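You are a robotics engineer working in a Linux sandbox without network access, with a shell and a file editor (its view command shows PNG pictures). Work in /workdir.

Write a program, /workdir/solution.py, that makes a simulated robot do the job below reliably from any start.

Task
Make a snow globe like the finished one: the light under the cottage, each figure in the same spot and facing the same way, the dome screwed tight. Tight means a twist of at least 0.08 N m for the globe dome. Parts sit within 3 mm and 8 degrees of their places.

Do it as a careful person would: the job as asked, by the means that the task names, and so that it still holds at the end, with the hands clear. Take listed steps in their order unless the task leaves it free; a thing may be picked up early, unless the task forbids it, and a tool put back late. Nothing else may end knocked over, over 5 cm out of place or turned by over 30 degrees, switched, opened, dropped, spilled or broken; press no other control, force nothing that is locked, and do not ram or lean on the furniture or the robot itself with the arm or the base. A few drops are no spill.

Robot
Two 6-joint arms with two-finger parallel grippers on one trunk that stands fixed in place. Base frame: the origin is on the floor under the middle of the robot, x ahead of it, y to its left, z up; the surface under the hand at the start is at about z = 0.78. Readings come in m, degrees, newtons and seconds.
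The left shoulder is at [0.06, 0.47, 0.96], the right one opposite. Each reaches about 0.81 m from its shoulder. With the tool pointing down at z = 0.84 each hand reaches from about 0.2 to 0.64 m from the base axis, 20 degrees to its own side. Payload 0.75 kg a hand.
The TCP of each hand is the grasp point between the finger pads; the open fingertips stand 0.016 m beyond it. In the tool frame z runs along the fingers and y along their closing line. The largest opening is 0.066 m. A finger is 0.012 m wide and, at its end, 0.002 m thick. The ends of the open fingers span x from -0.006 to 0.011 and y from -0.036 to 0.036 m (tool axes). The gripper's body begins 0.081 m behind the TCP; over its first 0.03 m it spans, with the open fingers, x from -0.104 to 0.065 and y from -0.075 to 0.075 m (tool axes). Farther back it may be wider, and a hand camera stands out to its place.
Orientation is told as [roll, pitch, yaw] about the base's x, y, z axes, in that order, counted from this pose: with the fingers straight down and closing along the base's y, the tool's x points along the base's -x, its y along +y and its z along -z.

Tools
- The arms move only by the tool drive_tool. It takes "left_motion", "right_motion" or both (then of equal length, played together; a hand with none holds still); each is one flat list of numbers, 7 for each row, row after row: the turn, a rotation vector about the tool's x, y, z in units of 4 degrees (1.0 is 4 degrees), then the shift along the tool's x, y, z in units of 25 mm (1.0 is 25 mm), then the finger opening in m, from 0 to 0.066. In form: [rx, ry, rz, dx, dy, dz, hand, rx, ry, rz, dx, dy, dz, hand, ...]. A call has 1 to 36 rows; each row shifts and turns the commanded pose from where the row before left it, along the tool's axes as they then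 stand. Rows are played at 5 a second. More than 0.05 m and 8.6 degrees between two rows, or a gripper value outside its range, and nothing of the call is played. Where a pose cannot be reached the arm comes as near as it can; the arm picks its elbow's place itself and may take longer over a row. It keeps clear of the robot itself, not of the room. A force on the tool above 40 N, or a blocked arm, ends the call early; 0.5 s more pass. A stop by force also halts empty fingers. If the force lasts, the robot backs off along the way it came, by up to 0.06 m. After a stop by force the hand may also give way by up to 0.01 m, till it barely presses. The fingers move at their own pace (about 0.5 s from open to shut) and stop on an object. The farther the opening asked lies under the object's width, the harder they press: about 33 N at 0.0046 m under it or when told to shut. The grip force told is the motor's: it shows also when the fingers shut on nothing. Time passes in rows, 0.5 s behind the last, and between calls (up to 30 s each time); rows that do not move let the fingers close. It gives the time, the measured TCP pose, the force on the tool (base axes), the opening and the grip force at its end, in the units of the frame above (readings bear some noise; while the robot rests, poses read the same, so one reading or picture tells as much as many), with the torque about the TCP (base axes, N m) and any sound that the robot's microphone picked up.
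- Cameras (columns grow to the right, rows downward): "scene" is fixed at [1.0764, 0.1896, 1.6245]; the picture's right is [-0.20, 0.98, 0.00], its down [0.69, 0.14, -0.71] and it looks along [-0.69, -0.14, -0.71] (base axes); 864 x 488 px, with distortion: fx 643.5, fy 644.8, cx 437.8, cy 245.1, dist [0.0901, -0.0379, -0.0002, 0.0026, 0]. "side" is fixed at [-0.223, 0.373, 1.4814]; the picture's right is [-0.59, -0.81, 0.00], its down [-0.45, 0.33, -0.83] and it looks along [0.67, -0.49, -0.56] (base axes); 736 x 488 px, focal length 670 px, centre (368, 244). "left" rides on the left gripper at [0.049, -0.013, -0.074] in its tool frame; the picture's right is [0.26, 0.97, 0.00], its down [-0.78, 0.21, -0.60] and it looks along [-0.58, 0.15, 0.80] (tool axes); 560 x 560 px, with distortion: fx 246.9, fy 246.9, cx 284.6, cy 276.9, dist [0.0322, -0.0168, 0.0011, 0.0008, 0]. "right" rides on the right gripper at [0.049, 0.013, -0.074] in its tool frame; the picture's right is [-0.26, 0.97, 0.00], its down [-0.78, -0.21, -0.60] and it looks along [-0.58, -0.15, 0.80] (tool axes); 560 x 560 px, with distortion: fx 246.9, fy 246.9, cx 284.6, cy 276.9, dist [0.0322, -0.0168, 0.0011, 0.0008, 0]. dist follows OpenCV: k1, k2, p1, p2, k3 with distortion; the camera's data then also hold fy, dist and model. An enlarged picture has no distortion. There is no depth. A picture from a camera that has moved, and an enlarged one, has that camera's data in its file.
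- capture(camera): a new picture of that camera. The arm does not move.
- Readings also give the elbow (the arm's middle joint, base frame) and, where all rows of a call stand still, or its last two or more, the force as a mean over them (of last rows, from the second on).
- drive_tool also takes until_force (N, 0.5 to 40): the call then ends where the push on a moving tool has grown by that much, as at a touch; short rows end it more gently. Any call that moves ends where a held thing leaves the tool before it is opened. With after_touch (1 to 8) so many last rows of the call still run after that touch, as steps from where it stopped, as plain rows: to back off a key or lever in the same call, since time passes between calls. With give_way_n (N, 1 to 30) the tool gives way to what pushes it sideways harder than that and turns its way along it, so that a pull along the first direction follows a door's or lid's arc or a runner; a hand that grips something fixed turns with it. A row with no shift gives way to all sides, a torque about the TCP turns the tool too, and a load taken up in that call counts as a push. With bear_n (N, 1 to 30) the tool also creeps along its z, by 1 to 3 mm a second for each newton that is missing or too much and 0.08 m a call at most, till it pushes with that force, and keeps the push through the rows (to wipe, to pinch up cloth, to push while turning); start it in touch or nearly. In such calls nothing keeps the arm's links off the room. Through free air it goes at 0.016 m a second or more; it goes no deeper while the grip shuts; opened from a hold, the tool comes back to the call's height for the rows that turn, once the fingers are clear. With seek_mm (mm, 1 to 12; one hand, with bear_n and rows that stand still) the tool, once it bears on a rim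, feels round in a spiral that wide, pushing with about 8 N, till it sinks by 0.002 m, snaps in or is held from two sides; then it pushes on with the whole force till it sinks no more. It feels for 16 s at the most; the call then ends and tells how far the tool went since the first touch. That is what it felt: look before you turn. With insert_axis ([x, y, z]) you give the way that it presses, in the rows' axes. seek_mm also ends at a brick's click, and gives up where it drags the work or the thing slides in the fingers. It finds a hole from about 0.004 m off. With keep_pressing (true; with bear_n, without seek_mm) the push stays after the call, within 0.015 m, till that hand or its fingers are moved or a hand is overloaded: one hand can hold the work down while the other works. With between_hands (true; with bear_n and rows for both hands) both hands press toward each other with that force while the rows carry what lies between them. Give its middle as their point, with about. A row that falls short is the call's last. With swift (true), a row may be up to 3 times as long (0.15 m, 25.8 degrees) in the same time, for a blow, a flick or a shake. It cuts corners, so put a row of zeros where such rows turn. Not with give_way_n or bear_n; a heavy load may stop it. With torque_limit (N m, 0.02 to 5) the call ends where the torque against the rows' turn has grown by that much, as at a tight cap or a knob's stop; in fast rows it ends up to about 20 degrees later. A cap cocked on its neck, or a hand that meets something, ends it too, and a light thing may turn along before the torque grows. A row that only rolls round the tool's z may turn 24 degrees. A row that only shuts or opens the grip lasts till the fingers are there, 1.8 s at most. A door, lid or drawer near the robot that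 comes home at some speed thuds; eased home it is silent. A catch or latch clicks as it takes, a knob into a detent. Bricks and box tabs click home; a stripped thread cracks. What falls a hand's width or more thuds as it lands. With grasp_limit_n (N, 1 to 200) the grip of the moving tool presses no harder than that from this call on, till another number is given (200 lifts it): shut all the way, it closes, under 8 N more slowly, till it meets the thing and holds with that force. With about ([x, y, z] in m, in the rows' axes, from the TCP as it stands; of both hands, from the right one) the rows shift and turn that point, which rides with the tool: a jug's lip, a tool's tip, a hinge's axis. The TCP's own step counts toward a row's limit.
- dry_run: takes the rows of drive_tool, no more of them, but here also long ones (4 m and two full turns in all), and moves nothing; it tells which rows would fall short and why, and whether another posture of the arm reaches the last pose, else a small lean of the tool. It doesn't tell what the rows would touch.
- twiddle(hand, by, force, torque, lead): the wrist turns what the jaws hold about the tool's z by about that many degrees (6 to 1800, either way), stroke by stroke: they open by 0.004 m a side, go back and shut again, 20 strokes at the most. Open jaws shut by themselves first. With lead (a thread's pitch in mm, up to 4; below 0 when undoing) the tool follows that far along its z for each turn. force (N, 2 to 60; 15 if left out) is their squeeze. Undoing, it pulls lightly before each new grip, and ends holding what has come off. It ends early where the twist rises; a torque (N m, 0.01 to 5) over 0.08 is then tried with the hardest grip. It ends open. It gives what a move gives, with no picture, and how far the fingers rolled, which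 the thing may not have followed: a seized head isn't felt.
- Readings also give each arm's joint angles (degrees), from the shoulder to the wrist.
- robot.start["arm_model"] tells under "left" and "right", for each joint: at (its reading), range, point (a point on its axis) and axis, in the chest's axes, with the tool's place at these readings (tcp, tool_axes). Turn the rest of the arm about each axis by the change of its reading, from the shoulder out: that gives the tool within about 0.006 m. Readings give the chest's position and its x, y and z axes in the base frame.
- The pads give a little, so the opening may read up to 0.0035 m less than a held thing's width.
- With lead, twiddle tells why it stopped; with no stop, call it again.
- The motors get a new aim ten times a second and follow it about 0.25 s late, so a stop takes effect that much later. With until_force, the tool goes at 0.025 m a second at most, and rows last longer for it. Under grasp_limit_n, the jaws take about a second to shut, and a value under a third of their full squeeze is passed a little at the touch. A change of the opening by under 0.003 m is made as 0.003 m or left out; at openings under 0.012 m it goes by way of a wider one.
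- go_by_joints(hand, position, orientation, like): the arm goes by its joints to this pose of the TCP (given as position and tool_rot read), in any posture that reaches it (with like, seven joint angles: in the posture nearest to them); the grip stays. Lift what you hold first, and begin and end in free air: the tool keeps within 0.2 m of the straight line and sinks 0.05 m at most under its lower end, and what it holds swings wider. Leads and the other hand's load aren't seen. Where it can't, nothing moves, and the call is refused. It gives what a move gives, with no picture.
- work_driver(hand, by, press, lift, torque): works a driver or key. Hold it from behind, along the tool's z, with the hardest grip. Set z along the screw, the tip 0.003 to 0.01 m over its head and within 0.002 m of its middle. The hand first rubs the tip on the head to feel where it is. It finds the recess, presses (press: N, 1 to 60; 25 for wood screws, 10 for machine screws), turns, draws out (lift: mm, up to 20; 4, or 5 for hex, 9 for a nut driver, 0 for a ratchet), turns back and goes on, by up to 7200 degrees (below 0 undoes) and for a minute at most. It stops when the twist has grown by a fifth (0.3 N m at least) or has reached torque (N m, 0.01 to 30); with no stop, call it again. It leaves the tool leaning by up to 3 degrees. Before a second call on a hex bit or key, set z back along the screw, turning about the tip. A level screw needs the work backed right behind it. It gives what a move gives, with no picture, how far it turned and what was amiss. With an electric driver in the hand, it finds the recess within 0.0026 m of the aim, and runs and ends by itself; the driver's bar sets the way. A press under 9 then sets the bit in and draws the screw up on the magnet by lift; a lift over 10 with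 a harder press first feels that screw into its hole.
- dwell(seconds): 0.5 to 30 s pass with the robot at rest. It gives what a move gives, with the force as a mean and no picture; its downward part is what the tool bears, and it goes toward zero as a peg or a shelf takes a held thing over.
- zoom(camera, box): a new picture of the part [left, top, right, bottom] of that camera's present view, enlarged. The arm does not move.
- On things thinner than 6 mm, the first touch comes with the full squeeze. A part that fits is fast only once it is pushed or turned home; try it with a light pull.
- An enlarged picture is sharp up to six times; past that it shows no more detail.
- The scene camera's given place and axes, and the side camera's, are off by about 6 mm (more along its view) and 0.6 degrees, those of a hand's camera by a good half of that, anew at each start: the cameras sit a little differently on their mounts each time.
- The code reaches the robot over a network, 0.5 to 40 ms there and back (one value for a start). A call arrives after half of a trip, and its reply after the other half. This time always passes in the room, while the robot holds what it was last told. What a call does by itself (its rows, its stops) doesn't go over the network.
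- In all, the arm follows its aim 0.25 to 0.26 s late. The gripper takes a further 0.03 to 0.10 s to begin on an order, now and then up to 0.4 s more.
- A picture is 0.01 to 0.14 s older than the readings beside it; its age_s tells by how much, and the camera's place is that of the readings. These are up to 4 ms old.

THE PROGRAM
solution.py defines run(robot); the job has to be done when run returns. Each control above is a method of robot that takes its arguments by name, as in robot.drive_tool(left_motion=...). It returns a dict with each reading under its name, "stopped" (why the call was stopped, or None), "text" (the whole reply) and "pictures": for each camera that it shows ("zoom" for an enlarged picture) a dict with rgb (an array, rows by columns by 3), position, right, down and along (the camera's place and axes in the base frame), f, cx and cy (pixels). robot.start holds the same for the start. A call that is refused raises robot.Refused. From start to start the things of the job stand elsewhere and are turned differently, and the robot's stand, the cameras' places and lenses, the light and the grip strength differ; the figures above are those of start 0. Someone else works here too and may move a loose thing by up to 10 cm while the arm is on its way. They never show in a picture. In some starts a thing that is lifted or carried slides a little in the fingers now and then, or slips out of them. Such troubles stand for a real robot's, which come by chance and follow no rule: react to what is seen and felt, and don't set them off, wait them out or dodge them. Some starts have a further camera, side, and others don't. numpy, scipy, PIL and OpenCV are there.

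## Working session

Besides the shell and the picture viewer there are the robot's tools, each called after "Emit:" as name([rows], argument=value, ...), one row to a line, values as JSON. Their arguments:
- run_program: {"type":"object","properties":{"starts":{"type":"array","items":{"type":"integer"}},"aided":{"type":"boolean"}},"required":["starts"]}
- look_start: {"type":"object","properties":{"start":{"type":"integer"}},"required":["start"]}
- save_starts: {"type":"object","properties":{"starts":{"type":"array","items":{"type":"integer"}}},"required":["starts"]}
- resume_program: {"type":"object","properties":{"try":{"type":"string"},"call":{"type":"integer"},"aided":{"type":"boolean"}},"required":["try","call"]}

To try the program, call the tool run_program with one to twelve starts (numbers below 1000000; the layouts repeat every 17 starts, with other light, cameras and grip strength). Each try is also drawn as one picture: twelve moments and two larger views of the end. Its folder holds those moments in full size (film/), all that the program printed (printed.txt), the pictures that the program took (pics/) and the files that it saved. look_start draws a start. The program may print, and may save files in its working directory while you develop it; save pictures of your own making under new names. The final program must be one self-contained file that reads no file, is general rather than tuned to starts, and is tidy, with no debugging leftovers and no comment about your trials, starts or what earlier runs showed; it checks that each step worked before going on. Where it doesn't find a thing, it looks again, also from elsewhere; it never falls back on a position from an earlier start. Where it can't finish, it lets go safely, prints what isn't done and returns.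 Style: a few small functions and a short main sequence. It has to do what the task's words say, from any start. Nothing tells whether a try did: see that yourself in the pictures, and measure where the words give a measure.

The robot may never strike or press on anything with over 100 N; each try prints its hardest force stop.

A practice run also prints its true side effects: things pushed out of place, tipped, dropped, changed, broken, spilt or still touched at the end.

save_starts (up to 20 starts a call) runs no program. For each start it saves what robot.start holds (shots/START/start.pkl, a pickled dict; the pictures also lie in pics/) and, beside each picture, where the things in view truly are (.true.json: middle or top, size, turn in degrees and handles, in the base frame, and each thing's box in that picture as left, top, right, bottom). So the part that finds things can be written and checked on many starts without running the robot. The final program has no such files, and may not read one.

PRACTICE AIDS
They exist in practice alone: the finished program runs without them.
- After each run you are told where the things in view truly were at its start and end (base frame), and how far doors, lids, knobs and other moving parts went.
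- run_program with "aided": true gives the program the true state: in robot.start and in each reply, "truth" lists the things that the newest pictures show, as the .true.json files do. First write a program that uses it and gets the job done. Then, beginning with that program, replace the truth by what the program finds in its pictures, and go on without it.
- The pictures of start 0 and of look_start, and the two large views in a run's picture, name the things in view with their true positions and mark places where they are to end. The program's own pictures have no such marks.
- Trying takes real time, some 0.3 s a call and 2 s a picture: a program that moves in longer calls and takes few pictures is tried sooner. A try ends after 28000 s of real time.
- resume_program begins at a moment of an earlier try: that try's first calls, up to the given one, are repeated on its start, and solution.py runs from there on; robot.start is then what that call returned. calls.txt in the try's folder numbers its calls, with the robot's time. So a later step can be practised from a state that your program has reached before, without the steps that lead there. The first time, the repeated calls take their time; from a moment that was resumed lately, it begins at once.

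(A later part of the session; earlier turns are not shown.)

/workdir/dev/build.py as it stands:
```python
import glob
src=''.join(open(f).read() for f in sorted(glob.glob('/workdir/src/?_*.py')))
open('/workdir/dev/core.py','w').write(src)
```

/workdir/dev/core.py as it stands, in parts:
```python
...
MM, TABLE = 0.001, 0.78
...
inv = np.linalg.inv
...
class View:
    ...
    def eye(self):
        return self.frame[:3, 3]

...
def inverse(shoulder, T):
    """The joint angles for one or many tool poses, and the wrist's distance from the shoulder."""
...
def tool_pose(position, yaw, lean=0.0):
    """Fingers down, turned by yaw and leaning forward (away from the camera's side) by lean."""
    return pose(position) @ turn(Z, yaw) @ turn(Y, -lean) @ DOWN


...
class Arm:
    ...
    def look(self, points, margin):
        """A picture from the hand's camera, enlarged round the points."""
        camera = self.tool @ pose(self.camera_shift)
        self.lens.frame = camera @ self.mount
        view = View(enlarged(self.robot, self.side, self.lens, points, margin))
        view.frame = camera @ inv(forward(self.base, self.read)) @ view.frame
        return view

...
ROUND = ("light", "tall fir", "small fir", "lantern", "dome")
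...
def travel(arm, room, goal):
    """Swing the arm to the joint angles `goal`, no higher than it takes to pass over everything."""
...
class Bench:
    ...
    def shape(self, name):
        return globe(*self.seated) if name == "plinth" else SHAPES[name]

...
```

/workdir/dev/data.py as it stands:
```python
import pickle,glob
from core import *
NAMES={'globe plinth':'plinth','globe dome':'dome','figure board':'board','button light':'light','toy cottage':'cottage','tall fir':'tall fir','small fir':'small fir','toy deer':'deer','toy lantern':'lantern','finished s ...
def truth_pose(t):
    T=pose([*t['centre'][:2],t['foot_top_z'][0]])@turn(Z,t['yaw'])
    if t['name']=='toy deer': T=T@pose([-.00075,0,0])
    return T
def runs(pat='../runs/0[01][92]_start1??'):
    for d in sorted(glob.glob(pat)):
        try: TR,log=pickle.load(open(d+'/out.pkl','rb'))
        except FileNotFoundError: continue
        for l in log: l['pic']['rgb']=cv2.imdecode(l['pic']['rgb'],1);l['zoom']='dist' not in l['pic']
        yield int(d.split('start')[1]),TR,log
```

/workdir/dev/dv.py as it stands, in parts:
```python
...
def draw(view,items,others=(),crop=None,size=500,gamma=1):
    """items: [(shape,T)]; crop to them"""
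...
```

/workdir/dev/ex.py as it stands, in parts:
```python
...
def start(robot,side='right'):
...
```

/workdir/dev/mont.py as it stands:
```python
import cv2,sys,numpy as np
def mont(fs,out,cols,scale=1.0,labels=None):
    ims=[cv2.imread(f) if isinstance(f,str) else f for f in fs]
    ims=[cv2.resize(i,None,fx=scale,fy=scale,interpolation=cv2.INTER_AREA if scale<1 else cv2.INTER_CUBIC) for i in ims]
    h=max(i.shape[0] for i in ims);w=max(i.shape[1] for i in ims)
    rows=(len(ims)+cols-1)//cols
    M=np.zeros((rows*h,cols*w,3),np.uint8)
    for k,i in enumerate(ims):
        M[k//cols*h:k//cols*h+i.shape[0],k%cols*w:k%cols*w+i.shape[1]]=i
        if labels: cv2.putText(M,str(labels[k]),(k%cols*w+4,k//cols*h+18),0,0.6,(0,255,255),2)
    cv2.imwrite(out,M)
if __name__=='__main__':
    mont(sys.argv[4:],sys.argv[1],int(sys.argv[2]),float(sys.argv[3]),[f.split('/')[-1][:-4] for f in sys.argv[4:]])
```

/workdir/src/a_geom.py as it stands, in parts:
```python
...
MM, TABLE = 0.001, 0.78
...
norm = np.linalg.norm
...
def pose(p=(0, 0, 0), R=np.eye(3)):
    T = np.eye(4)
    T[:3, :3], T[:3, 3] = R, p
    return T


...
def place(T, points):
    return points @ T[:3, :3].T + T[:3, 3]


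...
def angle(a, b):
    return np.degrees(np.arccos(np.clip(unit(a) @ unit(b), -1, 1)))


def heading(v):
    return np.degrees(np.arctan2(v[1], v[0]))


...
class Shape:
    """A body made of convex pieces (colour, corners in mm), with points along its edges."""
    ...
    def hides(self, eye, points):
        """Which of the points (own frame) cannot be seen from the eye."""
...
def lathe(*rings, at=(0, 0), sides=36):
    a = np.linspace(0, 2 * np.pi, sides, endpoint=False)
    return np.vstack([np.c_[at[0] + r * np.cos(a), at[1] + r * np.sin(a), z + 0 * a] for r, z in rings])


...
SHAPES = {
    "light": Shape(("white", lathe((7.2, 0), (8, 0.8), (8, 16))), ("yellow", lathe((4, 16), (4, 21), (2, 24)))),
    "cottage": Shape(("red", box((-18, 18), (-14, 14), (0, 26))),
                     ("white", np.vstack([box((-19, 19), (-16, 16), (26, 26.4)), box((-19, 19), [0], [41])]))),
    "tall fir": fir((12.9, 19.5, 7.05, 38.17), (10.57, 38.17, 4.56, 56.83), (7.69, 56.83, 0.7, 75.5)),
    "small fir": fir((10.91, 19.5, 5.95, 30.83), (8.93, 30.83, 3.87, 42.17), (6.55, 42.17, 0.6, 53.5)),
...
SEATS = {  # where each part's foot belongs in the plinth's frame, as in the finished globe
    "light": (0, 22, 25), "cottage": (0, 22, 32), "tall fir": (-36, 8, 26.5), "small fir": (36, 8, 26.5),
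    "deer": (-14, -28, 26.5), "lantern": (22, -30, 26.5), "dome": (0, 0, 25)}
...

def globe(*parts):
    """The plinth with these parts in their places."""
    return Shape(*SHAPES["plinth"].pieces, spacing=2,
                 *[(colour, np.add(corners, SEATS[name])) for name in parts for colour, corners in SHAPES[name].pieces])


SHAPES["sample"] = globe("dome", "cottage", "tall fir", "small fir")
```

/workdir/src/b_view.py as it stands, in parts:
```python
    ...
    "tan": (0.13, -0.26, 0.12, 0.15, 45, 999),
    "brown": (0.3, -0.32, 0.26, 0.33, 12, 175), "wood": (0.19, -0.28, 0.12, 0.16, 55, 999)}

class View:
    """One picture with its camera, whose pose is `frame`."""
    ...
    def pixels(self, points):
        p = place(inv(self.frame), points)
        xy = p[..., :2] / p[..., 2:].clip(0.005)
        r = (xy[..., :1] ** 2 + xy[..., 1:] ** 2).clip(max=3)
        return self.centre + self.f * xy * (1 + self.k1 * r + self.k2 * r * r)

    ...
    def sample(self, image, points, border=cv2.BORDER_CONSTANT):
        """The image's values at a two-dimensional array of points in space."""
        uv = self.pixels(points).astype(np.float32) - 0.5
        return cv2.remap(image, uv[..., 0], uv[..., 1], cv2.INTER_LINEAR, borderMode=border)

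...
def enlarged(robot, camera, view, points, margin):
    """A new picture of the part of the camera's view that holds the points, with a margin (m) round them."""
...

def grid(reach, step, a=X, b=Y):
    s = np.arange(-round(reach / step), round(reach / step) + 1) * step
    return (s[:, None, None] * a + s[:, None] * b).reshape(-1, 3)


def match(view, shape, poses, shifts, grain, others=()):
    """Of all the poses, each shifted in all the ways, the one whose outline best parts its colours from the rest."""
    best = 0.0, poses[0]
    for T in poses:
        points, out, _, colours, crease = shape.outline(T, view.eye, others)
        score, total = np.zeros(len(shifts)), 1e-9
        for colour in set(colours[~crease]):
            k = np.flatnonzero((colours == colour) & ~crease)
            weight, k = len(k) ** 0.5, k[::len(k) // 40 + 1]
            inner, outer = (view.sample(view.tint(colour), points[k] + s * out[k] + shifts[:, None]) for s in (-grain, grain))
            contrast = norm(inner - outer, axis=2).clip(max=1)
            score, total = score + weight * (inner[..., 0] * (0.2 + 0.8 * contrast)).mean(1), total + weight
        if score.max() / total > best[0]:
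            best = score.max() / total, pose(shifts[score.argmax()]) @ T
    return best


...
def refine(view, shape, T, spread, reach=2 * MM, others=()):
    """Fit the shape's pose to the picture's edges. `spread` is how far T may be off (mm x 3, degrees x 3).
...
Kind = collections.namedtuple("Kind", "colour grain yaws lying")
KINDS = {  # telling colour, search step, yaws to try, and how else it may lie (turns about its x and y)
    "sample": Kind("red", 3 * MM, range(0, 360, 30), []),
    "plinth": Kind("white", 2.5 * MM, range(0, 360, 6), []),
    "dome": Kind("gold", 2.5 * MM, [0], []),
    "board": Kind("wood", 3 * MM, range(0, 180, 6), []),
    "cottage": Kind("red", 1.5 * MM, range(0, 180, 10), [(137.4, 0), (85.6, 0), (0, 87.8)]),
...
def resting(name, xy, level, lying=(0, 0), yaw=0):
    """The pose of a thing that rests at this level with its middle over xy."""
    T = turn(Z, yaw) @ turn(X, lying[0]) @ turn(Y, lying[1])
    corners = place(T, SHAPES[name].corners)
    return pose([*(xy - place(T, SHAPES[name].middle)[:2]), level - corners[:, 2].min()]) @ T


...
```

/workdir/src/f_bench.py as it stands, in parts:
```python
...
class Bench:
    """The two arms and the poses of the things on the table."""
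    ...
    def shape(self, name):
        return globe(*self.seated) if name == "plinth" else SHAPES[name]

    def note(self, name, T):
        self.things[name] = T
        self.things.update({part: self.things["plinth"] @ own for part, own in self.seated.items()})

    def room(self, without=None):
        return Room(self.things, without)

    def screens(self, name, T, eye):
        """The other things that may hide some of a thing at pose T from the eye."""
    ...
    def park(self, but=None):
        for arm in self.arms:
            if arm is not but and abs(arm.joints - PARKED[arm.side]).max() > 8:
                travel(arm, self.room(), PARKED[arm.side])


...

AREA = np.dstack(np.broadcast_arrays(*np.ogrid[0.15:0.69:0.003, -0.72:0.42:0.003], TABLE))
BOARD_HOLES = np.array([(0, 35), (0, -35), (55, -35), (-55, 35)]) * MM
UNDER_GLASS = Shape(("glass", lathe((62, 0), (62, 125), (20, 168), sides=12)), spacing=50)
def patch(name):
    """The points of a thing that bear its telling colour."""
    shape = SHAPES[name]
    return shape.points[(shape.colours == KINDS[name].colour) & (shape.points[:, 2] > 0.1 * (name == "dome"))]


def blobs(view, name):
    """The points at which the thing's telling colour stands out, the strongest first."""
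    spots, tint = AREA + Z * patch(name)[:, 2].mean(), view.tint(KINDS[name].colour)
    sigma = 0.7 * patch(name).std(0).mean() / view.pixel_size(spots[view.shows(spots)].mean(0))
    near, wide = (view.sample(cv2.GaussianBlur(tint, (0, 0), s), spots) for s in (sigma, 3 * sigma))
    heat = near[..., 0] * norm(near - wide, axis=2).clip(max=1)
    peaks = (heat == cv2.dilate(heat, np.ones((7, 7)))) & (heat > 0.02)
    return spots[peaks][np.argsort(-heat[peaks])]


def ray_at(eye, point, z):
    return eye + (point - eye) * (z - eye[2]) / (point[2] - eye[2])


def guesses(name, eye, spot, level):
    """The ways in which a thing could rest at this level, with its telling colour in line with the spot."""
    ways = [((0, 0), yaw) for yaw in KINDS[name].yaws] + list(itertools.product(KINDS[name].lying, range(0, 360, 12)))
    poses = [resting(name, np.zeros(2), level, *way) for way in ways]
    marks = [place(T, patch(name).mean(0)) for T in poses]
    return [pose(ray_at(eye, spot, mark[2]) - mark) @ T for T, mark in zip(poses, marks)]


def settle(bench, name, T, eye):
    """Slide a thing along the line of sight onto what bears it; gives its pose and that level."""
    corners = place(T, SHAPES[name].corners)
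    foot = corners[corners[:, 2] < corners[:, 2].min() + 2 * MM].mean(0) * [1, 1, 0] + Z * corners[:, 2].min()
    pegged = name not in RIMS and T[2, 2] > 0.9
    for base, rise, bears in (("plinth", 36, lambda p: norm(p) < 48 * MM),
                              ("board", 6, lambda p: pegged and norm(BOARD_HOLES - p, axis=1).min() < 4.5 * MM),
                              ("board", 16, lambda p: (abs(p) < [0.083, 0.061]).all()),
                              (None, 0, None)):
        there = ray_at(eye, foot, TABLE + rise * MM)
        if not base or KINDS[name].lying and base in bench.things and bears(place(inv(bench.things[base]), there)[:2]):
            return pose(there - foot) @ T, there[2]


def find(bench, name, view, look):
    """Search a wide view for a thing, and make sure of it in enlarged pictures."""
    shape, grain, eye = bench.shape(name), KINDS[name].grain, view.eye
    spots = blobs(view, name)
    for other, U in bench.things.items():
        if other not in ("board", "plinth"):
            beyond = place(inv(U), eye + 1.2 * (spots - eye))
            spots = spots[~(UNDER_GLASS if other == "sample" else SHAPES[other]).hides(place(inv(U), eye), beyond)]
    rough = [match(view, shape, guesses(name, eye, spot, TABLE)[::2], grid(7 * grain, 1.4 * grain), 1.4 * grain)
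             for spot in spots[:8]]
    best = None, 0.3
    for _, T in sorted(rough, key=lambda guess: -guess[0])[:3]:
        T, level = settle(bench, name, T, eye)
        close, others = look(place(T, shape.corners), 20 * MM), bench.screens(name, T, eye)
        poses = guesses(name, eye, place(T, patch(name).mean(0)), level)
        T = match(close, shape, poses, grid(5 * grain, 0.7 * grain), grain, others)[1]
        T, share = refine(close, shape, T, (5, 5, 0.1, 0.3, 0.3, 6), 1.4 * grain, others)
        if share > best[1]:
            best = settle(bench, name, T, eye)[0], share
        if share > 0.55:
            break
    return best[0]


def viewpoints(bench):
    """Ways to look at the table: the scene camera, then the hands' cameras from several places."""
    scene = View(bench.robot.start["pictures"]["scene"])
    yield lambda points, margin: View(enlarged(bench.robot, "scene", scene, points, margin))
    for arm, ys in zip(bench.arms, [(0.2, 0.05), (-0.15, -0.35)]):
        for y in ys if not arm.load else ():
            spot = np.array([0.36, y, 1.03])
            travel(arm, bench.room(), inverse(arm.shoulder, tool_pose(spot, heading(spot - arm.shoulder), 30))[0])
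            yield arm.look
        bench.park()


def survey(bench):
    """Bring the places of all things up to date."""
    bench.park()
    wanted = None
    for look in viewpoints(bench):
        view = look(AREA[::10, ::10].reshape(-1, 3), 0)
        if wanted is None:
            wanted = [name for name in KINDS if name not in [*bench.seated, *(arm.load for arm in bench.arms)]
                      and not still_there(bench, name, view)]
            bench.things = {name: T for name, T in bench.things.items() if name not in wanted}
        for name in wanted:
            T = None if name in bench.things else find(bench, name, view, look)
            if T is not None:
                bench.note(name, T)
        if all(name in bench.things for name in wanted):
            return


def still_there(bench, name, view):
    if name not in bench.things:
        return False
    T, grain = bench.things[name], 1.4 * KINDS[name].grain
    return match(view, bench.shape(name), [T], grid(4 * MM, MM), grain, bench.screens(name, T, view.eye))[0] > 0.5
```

View /workdir/dev/m1.png

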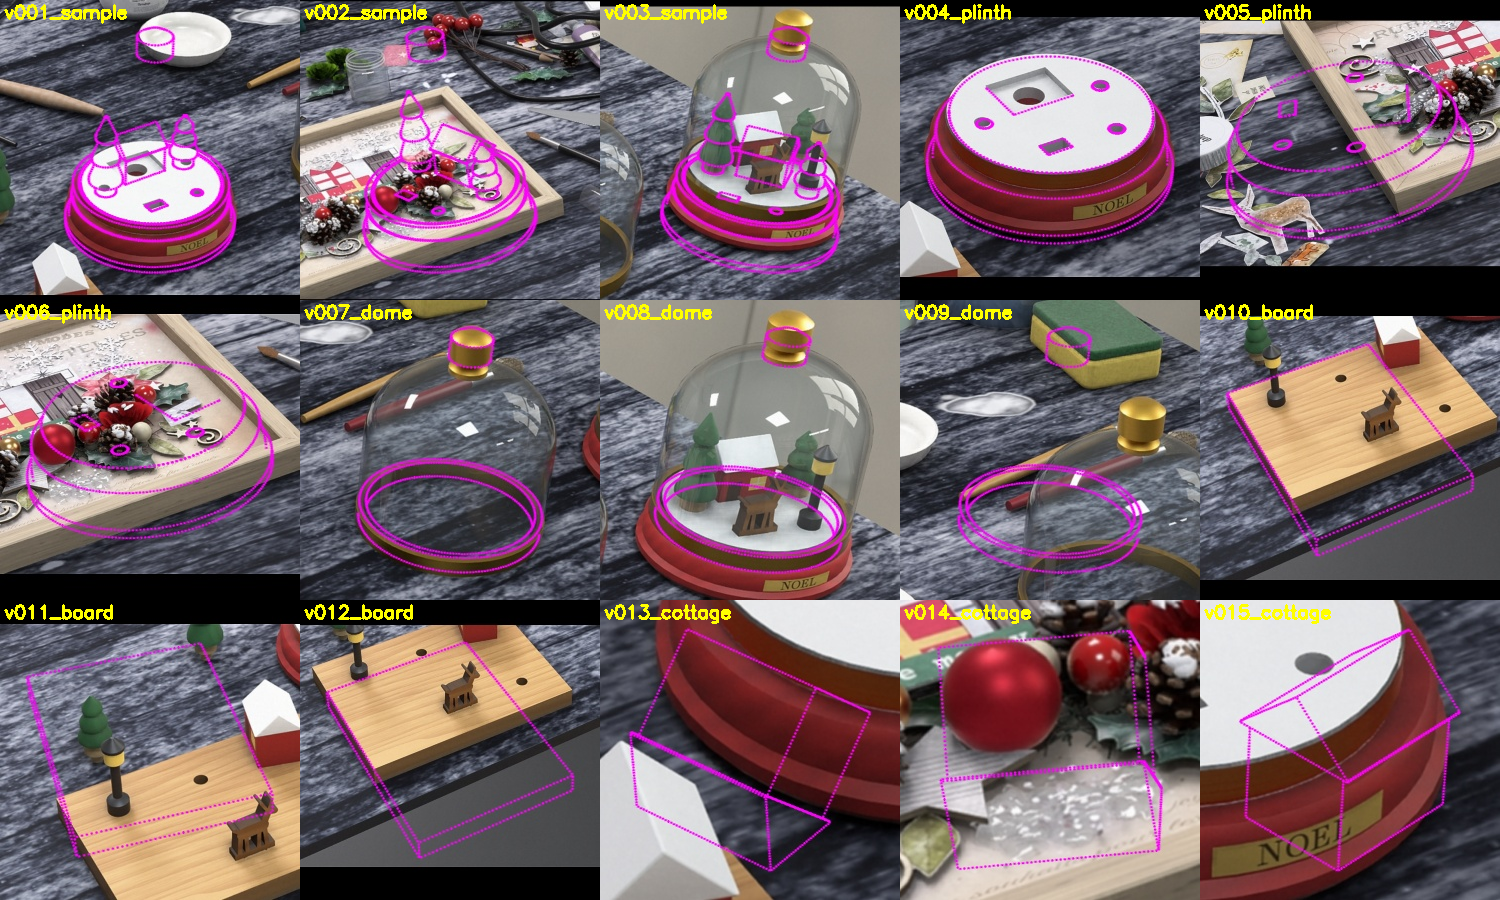

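```bash
cd /workdir/dev && cat > emu.py <<'E'
from dv import *
from data import *
def emulator(log):
    """look(points,margin) for the scene camera, pasted together from the saved pictures"""
    full=log[0]['pic'];scene=View(full);srcs=[full]+sorted([l['pic'] for l in log[1:] if l['cam']=='scene'],key=lambda p:p['f'])
    class R:
        n=0
        def zoom(self,camera,box):
            R.n+=1
            l,t,r,b=box;W,H=scene.size;s=W/(r-l);f=full['f']*s;cx,cy=(full['cx']-l)*s,(full['cy']-t)*s
            u,v=np.meshgrid(np.arange(W)+.5,np.arange(H)+.5);P=place(scene.frame,np.dstack([(u-cx)/f,(v-cy)/f,0*u+1]))
            out=None
            for p in srcs:
                if p is not full and s<1.6: break
                w=View({**p,'rgb':p['rgb'][:1,:1]});uv=w.pixels(P).astype(np.float32)-.5
                im=cv2.remap(p['rgb'],uv[...,0],uv[...,1],cv2.INTER_CUBIC)
                ok=(uv>1).all(2)&(uv<np.array(p['rgb'].shape[1::-1])-2).all(2)
                if out is None: out=im
                else: out[ok]=im[ok]
            return {'pictures':{'zoom':dict(rgb=out,f=f,cx=cx,cy=cy,**{k:full[k] for k in('position','right','down','along')})}}
    return scene,(lambda points,margin:View(enlarged(R(),'scene',scene,points,margin))),R
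if __name__=='__main__':
    for s,TR,log in runs():
        o=[]
        for l in log:
            if l['tag']=='figure board' and l['zoom']:
                v=View(l['pic']);T=truth_pose(TR['figure board'])
                P=place(T,grid(.04,.002).reshape(41,41,3)+[0,0,.016]);c=v.sample(v.rgb,P).reshape(-1,3);c=np.median(c[c.max(1)>0],0);L=np.log(c+8)
                o.append(f"{l['cam']} {L[0]-L[1]:.2f} {L[2]-L[1]:.2f} {c.max():.0f}")
        print(s,np.round(log[0]['pic']['position'],2),*o)
E
python3 emu.py
```

```text
102 [1.1  0.16 1.6 ] scene 0.21 -0.31 240 left 0.24 -0.37 246
103 [-0.26  0.33  1.4 ] scene 0.19 -0.32 234 left 0.17 -0.29 218
104 [ 1.22 -0.1   1.4 ] scene 0.14 -0.30 254 left 0.24 -0.36 236 right 0.13 -0.27 225
105 [0.96 0.17 1.61] scene 0.21 -0.32 223 left 0.20 -0.36 201
106 [1.02 0.37 1.48] scene 0.20 -0.33 229 left 0.22 -0.35 229 right 0.22 -0.34 231
107 [1.   0.33 1.58] scene 0.23 -0.31 236 left 0.22 -0.37 212
108 [0.78 0.45 1.61] scene 0.19 -0.32 187 left 0.21 -0.36 195
110 [0.88 0.67 1.41] scene 0.14 -0.28 222 left 0.22 -0.33 240
113 [0.91 0.28 1.62] scene 0.16 -0.27 215 left 0.22 -0.31 208
114 [-0.22  0.36  1.51] scene 0.16 -0.29 206 left 0.22 -0.35 206
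116 [-0.18  0.3   1.56] scene 0.22 -0.35 219 left 0.17 -0.36 183
117 [1.04 0.34 1.96] scene 0.18 -0.29 206 left 0.23 -0.32 217
118 [-0.03  0.4   1.7 ] scene 0.21 -0.35 227 left 0.24 -0.37 217
```

```bash
cd /workdir && python3 - <<'E'
p='src/a_geom.py';s=open(p).read()
s=s.replace('''def globe(*parts):
    """The plinth with these parts in their places."""
    return Shape(*SHAPES["plinth"].pieces, spacing=2,
                 *[(colour, np.add(corners, SEATS[name])) for name in parts for colour, corners in SHAPES[name].pieces])


SHAPES["sample"] = globe("dome", "cottage", "tall fir", "small fir")
''','''def globe(base, parts):
    """Pieces of the plinth, with these parts in their places."""
    return Shape(*base, *[(colour, np.add(corners, SEATS[name])) for name in parts for colour, corners in SHAPES[name].pieces],
                 spacing=2)


SHAPES["sample"] = globe(SHAPES["plinth"].pieces[:2], ["dome"])
''');open(p,'w').write(s)
p='src/b_view.py';s=open(p).read()
s=s.replace('Kind("red", 3 * MM, range(0, 360, 30), [])','Kind("gold", 2.5 * MM, [0], [])').replace('"wood": (0.19, -0.28, 0.12, 0.16, 55, 999)','"wood": (0.2, -0.34, 0.12, 0.2, 55, 999)')
open(p,'w').write(s)
p='src/f_bench.py';s=open(p).read()
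s=s.replace('globe(*self.seated)','globe(SHAPES[name].pieces, self.seated)')
s=s.replace('''    shape = SHAPES[name]
    return shape.points[(shape.colours == KINDS[name].colour) & (shape.points[:, 2] > 0.1 * (name == "dome"))]
''','''    shape, colour = SHAPES[name], KINDS[name].colour
    return shape.points[(shape.colours == colour) & (shape.points[:, 2] > 0.1 * (colour == "gold"))]
''')
open(p,'w').write(s)
E
python3 dev/build.py; cd dev; cat > t16.py <<'E'
from emu import *
INV={v:k for k,v in NAMES.items()}
for s,TR,log in runs():
    scene,look,R=emulator(log);view=look(AREA[::10,::10].reshape(-1,3),0);o=[]
    off=None
    for n in KINDS:
        t=TR[INV[n]];T=truth_pose(t);sp=blobs(view,n)
        m=place(T,patch(n).mean(0)) if t['tilt']<10 else np.array(t['centre']);m=ray_at(view.eye,m,sp[0,2])
        if off is None: off=(sp[norm(sp-m,axis=1).argmin()]-m)*0
        d=norm(sp-m,axis=1);near=np.flatnonzero(d<(.06 if n in('board','plinth') else .035))
        o.append(f"{n[:3]} "+(f"#{near[0]} {(sp[near[0]]-m)[0]/MM:.0f},{(sp[near[0]]-m)[1]/MM:.0f}" if len(near) else 'NONE'))
    print(s,' | '.join(o))
E
python3 t16.py
```

```text
102 sam #4 -12,-22 | pli #1 -2,-24 | dom #1 -13,-19 | boa #0 2,-14 | cot #3 15,-12 | tal #0 6,-6 | sma #2 0,-8 | lan #5 -6,-8 | dee #0 -2,-8 | lig #13 -7,-10
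103 sam #7 29,-15 | pli #0 19,-13 | dom #11 12,2 | boa #0 13,30 | cot #4 -1,3 | tal #0 4,7 | sma #1 13,0 | lan #4 15,-1 | dee #0 18,-0 | lig #6 20,-7
104 sam #1 -7,-12 | pli #0 -6,2 | dom #0 -7,-13 | boa #0 9,-22 | cot #5 26,0 | tal #0 23,-4 | sma #1 9,-3 | lan #5 -0,-3 | dee #1 13,-3 | lig #8 3,-4
105 sam #2 -15,5 | pli #1 -17,17 | dom #1 -17,1 | boa #1 4,-4 | cot #3 5,14 | tal #2 -4,4 | sma #3 -5,14 | lan #8 -12,9 | dee #0 -10,9 | lig #31 -10,7
106 sam #5 1,14 | pli #1 -8,6 | dom #0 -4,6 | boa #0 11,-7 | cot #4 19,13 | tal #0 11,20 | sma #1 6,13 | lan #6 -2,6 | dee #0 7,13 | lig #4 -2,4
107 sam #5 -3,-20 | pli #1 9,-25 | dom #8 7,-8 | boa #0 9,-22 | cot #4 16,-5 | tal #0 6,-9 | sma #2 7,-7 | lan #6 -4,-9 | dee #0 -2,-9 | lig #5 -4,-18
108 sam #3 -9,-6 | pli #0 5,-7 | dom #2 -6,-1 | boa #0 -0,-13 | cot #3 11,13 | tal #0 1,9 | sma #1 -2,5 | lan #13 -4,5 | dee #0 -3,5 | lig #15 -8,-1
110 sam #1 -0,8 | pli #1 -14,-2 | dom #0 3,11 | boa #0 18,-10 | cot #1 12,17 | tal #0 6,15 | sma #1 3,6 | lan #4 -2,-2 | dee #0 4,6 | lig #2 -1,-4
113 sam #0 20,9 | pli #1 2,-5 | dom #1 23,6 | boa #0 40,6 | cot #3 32,4 | tal #1 25,-2 | sma #2 17,-3 | lan #14 21,-3 | dee #0 16,-3 | lig #24 14,-5
114 sam #1 10,-10 | pli #0 11,-20 | dom #0 16,-16 | boa #0 5,18 | cot #2 -9,1 | tal #0 -6,-3 | sma #1 7,-7 | lan #6 9,-10 | dee #0 5,-6 | lig #7 12,-11
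116 sam #11 7,-6 | pli #1 5,-13 | dom #3 4,-4 | boa #0 -2,29 | cot #3 -13,12 | tal #0 -8,0 | sma #1 -8,1 | lan #7 -4,-3 | dee #0 -1,1 | lig #12 -2,-3
117 sam #1 16,5 | pli #1 4,-2 | dom #0 16,-3 | boa #0 27,-15 | cot #0 20,-16 | tal #0 26,0 | sma #0 24,-1 | lan #17 29,-2 | dee #0 24,-2 | lig #50 21,-6
118 sam #4 -20,18 | pli #0 -1,21 | dom #0 -15,20 | boa #0 -9,22 | cot #1 -4,27 | tal #0 -23,18 | sma #1 -8,12 | lan #11 -17,13 | dee #0 -9,13 | lig #15 -10,11
```

```bash
cd /workdir && python3 - <<'E'
p='src/f_bench.py';s=open(p).read()
a,b=s.index('def guesses('),s.index('def settle(')
s=s[:a]+'''def guesses(name, ways, eye, spot, level):
    """The thing's poses when it rests at this level in these ways, with its telling colour in line with the spot."""
    poses = [resting(name, np.zeros(2), level, *way) for way in ways]
    marks = np.array(poses)[:, :3] @ np.r_[patch(name).mean(0), 1]
    return [pose(ray_at(eye, spot, mark[2]) - mark) @ T for T, mark in zip(poses, marks)]


'''+s[b:]
s=s.replace("return eye + (point - eye) * (z - eye[2]) / (point[2] - eye[2])","return eye + (point - eye) * (z - eye[2]) / (point[..., 2:] - eye[2])")
a,b=s.index('def find('),s.index('def viewpoints(')
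s=s[:a]+'''def unexplained(bench, eye, spots):
    """Those of the spots whose colour does not come from a thing that is known already."""
    for name, T in bench.things.items():
        shape = UNDER_GLASS if name == "sample" else SHAPES[name]
        taken = shape.hides(place(inv(T), eye), place(inv(T), ray_at(eye, spots, spots[:, 2:] - 15 * MM)))
        on_top = name == "board" or name == "plinth" and norm(ray_at(eye, spots, TABLE + 36 * MM) - T[:3, 3], axis=1) < 0.06
        spots = spots[~taken | on_top]
    return spots


def find(bench, name, view, look):
    """Search a wide view for a thing, and make sure of it in an enlarged picture."""
    shape, (_, grain, yaws, lying), eye = bench.shape(name), KINDS[name], view.eye
    spots = unexplained(bench, eye, blobs(view, name))[:40 if lying else 12]
    upright, fallen = [((0, 0), yaw) for yaw in yaws], list(itertools.product(lying, range(0, 360, 12)))
    reach = 1.2 * patch(name).std(0).max() + 8 * MM
    step = max(1.4 * grain, reach / 12)
    for ways in filter(None, (upright, fallen)):
        rough = [match(view, shape, guesses(name, ways[::2], eye, spot, TABLE), grid(reach, step), step) for spot in spots]
        for score, T in sorted(rough, key=lambda guess: -guess[0])[:3]:
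            if score < 0.25:
                break
            T, level = settle(bench, name, T, eye)
            close, others = look(place(T, shape.corners), 20 * MM), bench.screens(name, T, eye)
            poses = guesses(name, upright + fallen, eye, place(T, patch(name).mean(0)), level)
            T = match(close, shape, poses, grid(3 * step, 0.6 * grain), grain, others)[1]
            T, share = refine(close, shape, T, (15, 15, 15, 0.5, 0.5, 6), 1.4 * grain, others)
            if share > 0.45:
                return settle(bench, name, T, eye)[0]
    return None


'''+s[b:]
open(p,'w').write(s)
E
python3 dev/build.py; cd dev; cat > t17.py <<'E'
import sys,time,core
from emu import *
INV={v:k for k,v in NAMES.items()}
fits=[];old=core.refine
def rf(v,sh,T,*a):
    r=old(v,sh,T,*a);fits.append((v,sh,*r));return r
core.refine=rf
want=[int(a) for a in sys.argv[1:]];ims=[];labs=[]
for s,TR,log in runs():
    if want and s not in want: continue
    scene,look,R=emulator(log);view=look(AREA[::10,::10].reshape(-1,3),0);o=[]
    b=Bench.__new__(Bench);b.things={};b.seated={};t0=time.process_time();ref=None
    for n in KINDS:
        fits.clear();T=find(b,n,view,look);t=TR[INV[n]];q='/'.join(f'{f[3]*100:.0f}' for f in fits)
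        if T is None:
            o.append(f'{n[:3]} MISS {q}')
            for f in fits[:2]: ims.append(draw(f[0],[(f[1],f[2])],size=300));labs.append(f'{s} {n} {f[3]:.2f}')
            continue
        b.note(n,T);c=place(T,SHAPES[n].corners);z=c[:,2].min()-t['foot_top_z'][0];c=(c.min(0)+c.max(0))/2 if t['tilt']>10 else place(T,SHAPES[n].middle)
        d=(c-t['centre'])/MM;y=(heading(T[:,0])-t['yaw']+180)%360-180
        if n in('board','cottage'): y=(y+90)%180-90
        o.append(f"{n[:3]} "+(f"{d[0]:.0f},{d[1]:.0f} " if n in('plinth','light') or norm(d)>30 else '')+(f'DZ{z/MM:.0f} ' if abs(z)>2*MM else '')+(f'Y{y:.0f} ' if n not in(*ROUND,'sample') and abs(y)>3 else '')+(f"TILT{angle(T[:3,2],Z):.0f}/{t['tilt']} " if abs(angle(T[:3,2],Z)-t['tilt'])>4 else '')+q)
    print(s,f'{time.process_time()-t0:.0f}s',' | '.join(o),flush=True)
if ims: mont(ims[:20],f'm{1+(want[:1]>[107])}.png',5,1,labs)
E
export OMP_NUM_THREADS=1 OPENBLAS_NUM_THREADS=1; python3 t17.py 102 103 104 105 106 107 > /tmp/a.txt 2>&1 & python3 t17.py 108 110 113 114 116 117 118 >/tmp/b.txt 2>&1; wait; cat /tmp/a.txt /tmp/b.txt
```

```text
102 34s sam MISS 36/43 | pli -5,-11 63 | dom 58 | boa 76 | cot 95 | tal 78 | sma 83 | lan MISS 23/6/27/22/19/14 | dee 34/38/39/65 | lig -8,-12 67
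103 19s sam 28,196 32/48 | pli 25,-6 62 | dom MISS 18 | boa 85 | cot 90 | tal 87 | sma 72 | lan 36,-665 DZ-6 69 | dee 70 | lig 23,-9 67
104 29s sam 90,154 33/49 | pli 3,-6 52 | dom MISS 43 | boa 75 | cot 95 | tal 84 | sma MISS 21/10/11 | lan MISS 14/34/17/16/15/18 | dee 28/29/68 | lig -0,-3 69
105 34s sam MISS 37/37/44 | pli -11,6 64 | dom 60 | boa 96 | cot 94 | tal 79 | sma 83 | lan MISS 8/8/14/26/22/20 | dee 37/29/44/70 | lig -12,7 79
106 24s sam -38,219 37/27/49 | pli -1,5 34/58 | dom MISS 44 | boa 83 | cot 95 | tal 88 | sma 85 | lan 0/8/52 | dee 74 | lig -1,4 75
107 34s sam MISS 36/43/43 | pli -3,-18 36/62 | dom 58 | boa 87 | cot 94 | tal 84 | sma 80 | lan MISS 21/8/7/18/7/25 | dee 36/19/23/68 | lig -7,-20 73
108 20s sam MISS 39/44 | pli -7,-2 64 | dom 59 | boa 82 | cot 96 | tal 80 | sma 75 | lan 21/56 | dee 69 | lig -9,-3 61
110 27s sam MISS  | pli -3,-7 56 | dom 48 | boa 63 | cot 85 | tal 84 | sma 85 | lan 64 | dee 0/19/0/74 | lig -3,-6 65
113 35s sam MISS 39/42 | pli 12,-6 65 | dom 56 | boa 87 | cot 96 | tal 25/39/11/84 | sma 81 | lan MISS 15/5/4/20/11/18 | dee 0/16/16/71 | lig 12,-6 73
114 20s sam MISS 27 | pli 14,-12 59 | dom 56 | boa 71 | cot 90 | tal 89 | sma 83 | lan 56 | dee 66 | lig 11,-11 62
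116 26s sam MISS 44/23 | pli 4,-4 64 | dom 59 | boa 81 | cot 94 | tal 80 | sma 85 | lan MISS 13/21/24/19/22/19 | dee 77 | lig 2,-4 65
117 39s sam MISS 40/38 | pli 16,-6 38/66 | dom 51 | boa 82 | cot 83,-755 DZ11 Y-87 TILT1/137 13/55 | tal 68 | sma 77 | lan MISS 6/16/5/17/16/18 | dee 0/28/27/73 | lig MISS 27/18/36/30/19/41
118 42s sam MISS 29/24 | pli -12,16 62 | dom 52 | boa 76 | cot DZ11 7/10/21/8/91 | tal 36/83 | sma 64 | lan MISS 20/12/5/21/22/17 | dee 75 | lig -9,11 88
```

```bash
cd /workdir/dev && python3 -c "
import cv2,numpy as np
a,b=cv2.imread('m1.png'),cv2.imread('m2.png');cv2.imwrite('m3.png',np.vstack([a[:900],b[:600]]))"
```

```text
(no output)
```

View /workdir/dev/m3.png

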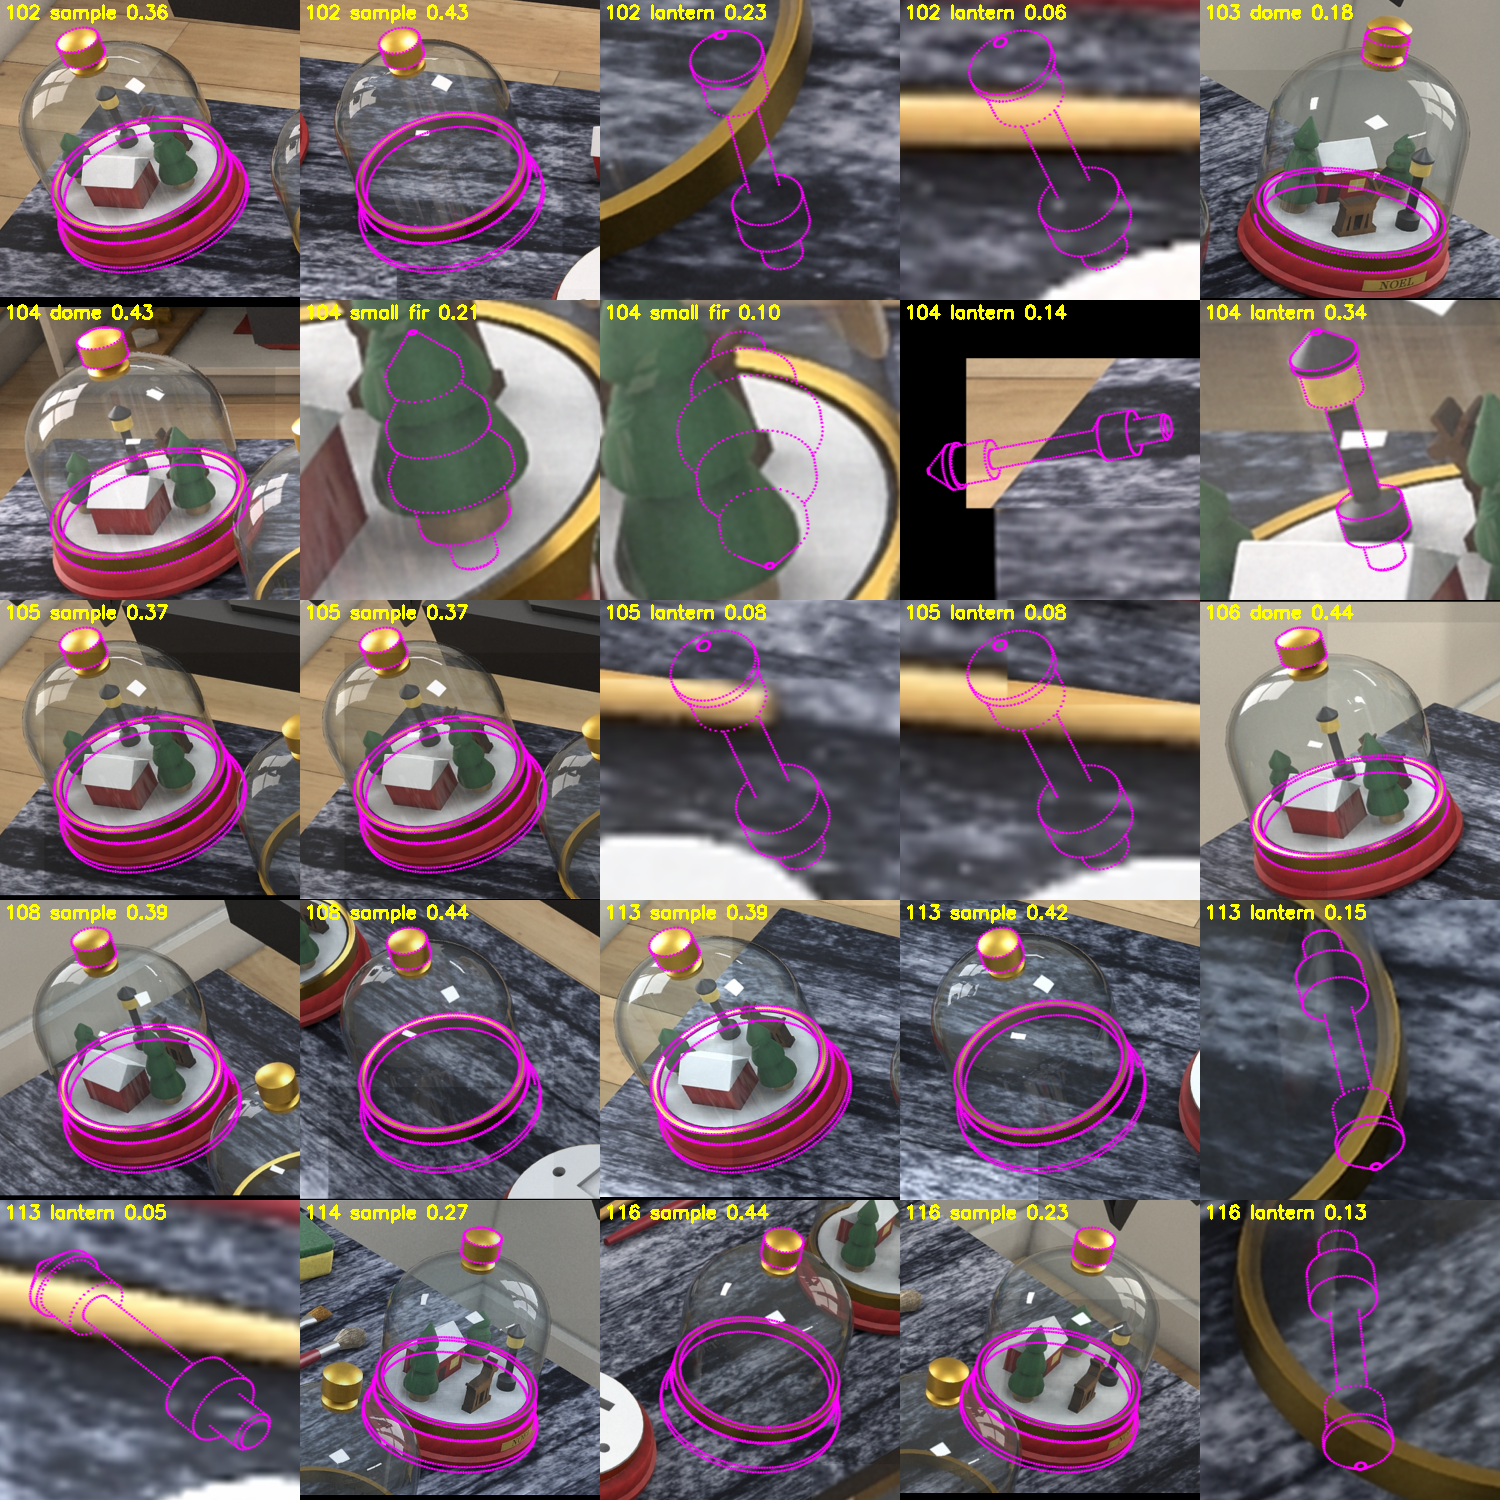

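```bash
cd /workdir/dev && cat > t18.py <<'E'
from emu import *
for s,TR,log in list(runs())[:2]:
    v=View(log[0]['pic'])
    for l in log[1:5]:
        t=TR[l['tag']];c=t['centre'];rad=max(t['size'])*.6+.02
        uv=v.pixels(np.array(c));d=(np.array(c)-v.eye)@v.frame[:3,2]
        half=max(rad/d*v.f[0]/v.size[1],1/12)*v.size;half=np.minimum(half,v.size/2);uv=np.clip(uv,half,v.size-half);b=np.r_[uv-half,uv+half].round()
        p=l['pic'];k=p['f']/v.f[0];print(b,p['rgb'].shape,round(k,3),round(864/(b[2]-b[0]),3),round(488/(b[3]-b[1]),3),(v.centre-np.array([p['cx'],p['cy']])/k).round(1),np.allclose(p['along'],log[0]['pic']['along'],atol=2e-4))
E
python3 t18.py
```

```text
[204. 279. 426. 404.] (486, 864, 3) 3.916 3.892 3.904 [205.7 278.7] True
[  0. 172. 250. 313.] (486, 864, 3) 3.481 3.456 3.461 [  7.2 172.7] True
[112. 195. 331. 319.] (486, 864, 3) 3.939 3.945 3.935 [114.6 195.2] True
[316. 240. 574. 386.] (486, 864, 3) 3.35 3.349 3.342 [315.8 240. ] True
[363. 219. 584. 344.] (486, 864, 3) 3.906 3.91 3.904 [362.5 219.1] True
[554. 135. 803. 275.] (486, 864, 3) 3.501 3.47 3.486 [549.7 135.9] True
[469. 168. 696. 296.] (486, 864, 3) 3.813 3.806 3.812 [467.1 168.3] True
[251. 277. 569. 457.] (486, 864, 3) 2.731 2.717 2.711 [252.  276.7] True
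```

```bash
cd /workdir && python3 - <<'E'
p='src/a_geom.py';s=open(p).read()
a=s.index('\n\ndef globe(')
s=s[:a]+'''SHAPES["sample"] = Shape(*SHAPES["plinth"].pieces[:2], ("gold", lathe((60, 25), (60, 36.2), sides=48)),
                         ("white", lathe((54, 36.2), (54, 36.3))), ("gold", SHAPES["dome"].pieces[-1][1] + 25 * Z), spacing=2)
'''
open(p,'w').write(s)
p='src/b_view.py';s=open(p).read()
s=s.replace("score, total = score + weight * (inner[..., 0] * (0.2 + 0.8 * contrast)).mean(1), total + weight","score += weight * np.log(0.02 + (inner[..., 0] * (0.2 + 0.8 * contrast)).mean(1))\n            total += weight")
s=s.replace("""        if score.max() / total > best[0]:
            best = score.max() / total, pose""","""        if total and np.exp(score.max() / total) > best[0]:
            best = np.exp(score.max() / total), pose""").replace("score, total = np.zeros(len(shifts)), 1e-9","score, total = np.zeros(len(shifts)), 0")
s=s.replace("weight, k = len(k) ** 0.5, k[::len(k) // 40 + 1]","weight, k = min(len(k), 40) ** 0.5, k[::len(k) // 40 + 1]")
s=s.replace('''def grid(reach''','''def pasted(pictures, size, scale):
    """One view, enlarged by scale, made of several pictures of the same camera."""
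    whole = {key: value * scale if key in ("f", "cx", "cy") else value for key, value in pictures[0].items()}
    canvas = np.zeros((round(size[1] * scale), round(size[0] * scale), 3), np.uint8)
    for part in pictures:
        s = whole["f"] / part["f"]
        shift = [whole[c] - s * part[c] + (s - 1) / 2 for c in ("cx", "cy")]
        cv2.warpAffine(part["rgb"], np.c_[s * np.eye(2), shift], canvas.shape[1::-1], canvas, borderMode=cv2.BORDER_TRANSPARENT)
    return View({**whole, "rgb": canvas})


def grid(reach''')
open(p,'w').write(s)
p='src/f_bench.py';s=open(p).read()
s=s.replace('''        return globe(SHAPES[name].pieces, self.seated) if name == "plinth" else SHAPES[name]
''','''        """A thing's shape, with whatever is seated in it."""
        parts = [(colour, np.add(corners, SEATS[part])) for part in self.seated for colour, corners in SHAPES[part].pieces]
        return Shape(*SHAPES[name].pieces, *parts, spacing=1.5) if name == "plinth" and parts else SHAPES[name]
''')
s=s.replace("np.ogrid[0.15:0.69:0.003, -0.72:0.42:0.003]","np.ogrid[0.15:0.69:0.002, -0.72:0.42:0.002]")
a,b=s.index('def blobs('),s.index('def ray_at(')
s=s[:a]+'''def blobs(view, name):
    """The points at which the thing's telling colour stands out, the strongest first."""
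    spots, sigma = AREA + Z * patch(name)[:, 2].mean(), 0.7 * patch(name).std(0).mean() / (2 * MM)
    tint = view.sample(view.tint(KINDS[name].colour), spots)
    near, wide = (cv2.GaussianBlur(tint, (0, 0), s) for s in (sigma, 3 * sigma))
    heat = near[..., 0] * norm(near - wide, axis=2).clip(max=1)
    peaks = (heat == cv2.dilate(heat, np.ones((9, 9)))) & (heat > 0.02)
    return spots[peaks][np.argsort(-heat[peaks])]


'''+s[b:]
a,b=s.index('def viewpoints('),len(s)
s=s[:a]+'''def viewpoints(bench):
    """Wide views of the table, each with its way to enlarge: the scene camera's, then the hands' from several places."""
    scene = View(bench.robot.start["pictures"]["scene"])
    zoom = lambda points, margin: enlarged(bench.robot, "scene", scene, points, margin)
    tiles = [tile[::5, ::5].reshape(-1, 3) for strip in np.array_split(AREA, 2) for tile in np.array_split(strip, 3, 1)]
    pictures = [zoom(np.vstack(tiles), 1.0)] + [zoom(tile, 30 * MM) for tile in tiles]
    yield pasted(pictures, scene.size, 2.2), lambda points, margin: View(zoom(points, margin))
    for arm, ys in zip(bench.arms, [(0.2, 0.05), (-0.15, -0.35)]):
        for y in ys if not arm.load else ():
            spot = np.array([0.36, y, 1.03])
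            travel(arm, bench.room(), inverse(arm.shoulder, tool_pose(spot, heading(spot - arm.shoulder), 30))[0])
            yield arm.look(spot[None], 1.0), arm.look
        bench.park()


def survey(bench):
    """Bring the places of all things up to date."""
    bench.park()
    view = View(bench.robot.capture(camera="scene")["pictures"]["scene"])
    wanted = [name for name in KINDS if name not in [*bench.seated, *(arm.load for arm in bench.arms)]
              and not still_there(bench, name, view)]
    for name in wanted:
        bench.things.pop(name, None)
    for view, look in viewpoints(bench) if wanted else ():
        for name in wanted:
            T = None if name in bench.things else find(bench, name, view, look)
            if T is not None:
                bench.note(name, T)
        if all(name in bench.things for name in wanted):
            break


'''+s[s.index('def still_there('):]
s=s.replace("if share > 0.45:","if share > (0.45 if lying else 0.3):")
open(p,'w').write(s)
p='dev/t17.py';s=open(p).read()
s=s.replace("scene,look,R=emulator(log);view=look(AREA[::10,::10].reshape(-1,3),0);o=[]\n","scene,look,R=emulator(log);o=[]\n").replace("t0=time.process_time();ref=None","b.robot=R();b.robot.start={'pictures':{'scene':log[0]['pic']}};view,look=next(viewpoints(b));t0=time.process_time();ref=None")
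open(p,'w').write(s)
E
python3 dev/build.py; cd dev;export OMP_NUM_THREADS=1 OPENBLAS_NUM_THREADS=1; rm -f m1.png m2.png; python3 t17.py 102 103 104 105 106 107 > /tmp/a.txt 2>&1 & python3 t17.py 108 110 113 114 116 117 118 >/tmp/b.txt 2>&1; wait; cat /tmp/a.txt /tmp/b.txt
```

```text
102 33s sam 50 | pli -5,-11 63 | dom 58 | boa 75 | cot 95 | tal 78 | sma 83 | lan 45 | dee 23/44/19/65 | lig -8,-12 67
103 27s sam 28,-16 46 | pli 25,-6 62 | dom 63 | boa 85 | cot 90 | tal 87 | sma 72 | lan 50 | dee 70 | lig 23,-9 67
104 34s sam 51 | pli 3,-6 Y-139 45 | dom 66 | boa -171,-128 50 | cot 95 | tal 84 | sma 52 | lan MISS 29/24/18/22/20/13 | dee DZ-6 62 | lig -4,-2 TILT90/0 60
105 27s sam 51 | pli -11,6 64 | dom 59 | boa 96 | cot 94 | tal 79 | sma 83 | lan 53 | dee -54,-502 DZ-6 Y130 47 | lig -12,7 79
106 26s sam 52 | pli -1,5 58 | dom 66 | boa 83 | cot 95 | tal 88 | sma 85 | lan 52 | dee 74 | lig -1,4 75
107 44s sam 50 | pli -3,-18 63 | dom 58 | boa 87 | cot 94 | tal 84 | sma 80 | lan MISS 44/18/22/17/18/22 | dee 0/19/21/68 | lig -7,-20 73
108 24s sam 53 | pli -7,-2 65 | dom 59 | boa 83 | cot 96 | tal 37/80 | sma 75 | lan 56 | dee 69 | lig -9,-3 61
110 37s sam MISS 19/19 | pli -3,-7 56 | dom 49 | boa 63 | cot 84 | tal 84 | sma 85 | lan 64 | dee 0/0/0/74 | lig -3,-6 65
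113 36s sam 52 | pli 12,-6 66 | dom 56 | boa 87 | cot 96 | tal 85 | sma 82 | lan 62 | dee 0/27/27/71 | lig 12,-6 73
114 26s sam 39 | pli 14,-12 60 | dom 56 | boa 71 | cot 90 | tal 89 | sma 83 | lan 56 | dee 66 | lig 11,-11 62
116 26s sam MISS  | pli 4,-4 64 | dom 59 | boa 81 | cot 94 | tal 18,-520 DZ-6 16/59 | sma 86 | lan -12,-643 DZ-6 61 | dee 77 | lig 2,-4 65
117 59s sam 55 | pli 16,-6 65 | dom 52 | boa 82 | cot 109,-410 DZ11 Y22 TILT86/137 8/0/8/14/78 | tal 20/4/4/20/68 | sma 77 | lan 68 | dee 0/32/0/73 | lig 20,-5 60
118 45s sam -18,25 46 | pli -12,16 62 | dom 52 | boa 78 | cot DZ11 0/7/7/91 | tal 83 | sma 3/65 | lan 53 | dee 75 | lig -9,11 88
```

```bash
cd /workdir/dev && cat > t18.py <<'E'
from emu import *
ims=[]
for s,TR,log in runs():
    if s in(104,110,116,117):
        scene,look,R=emulator(log);b=Bench.__new__(Bench);b.robot=R();b.robot.start={'pictures':{'scene':log[0]['pic']}};view,look=next(viewpoints(b))
        im=view.rgb[:,:,::-1].astype(np.uint8).copy()
        for p in view.pixels(np.vstack([AREA[0],AREA[-1],AREA[:,0],AREA[:,-1]])): cv2.circle(im,tuple(p.astype(int)),2,(0,255,0))
        ims.append(im)
mont(ims,'m1.png',2,.42)
E
python3 t18.py
```

```text
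(no output)
```

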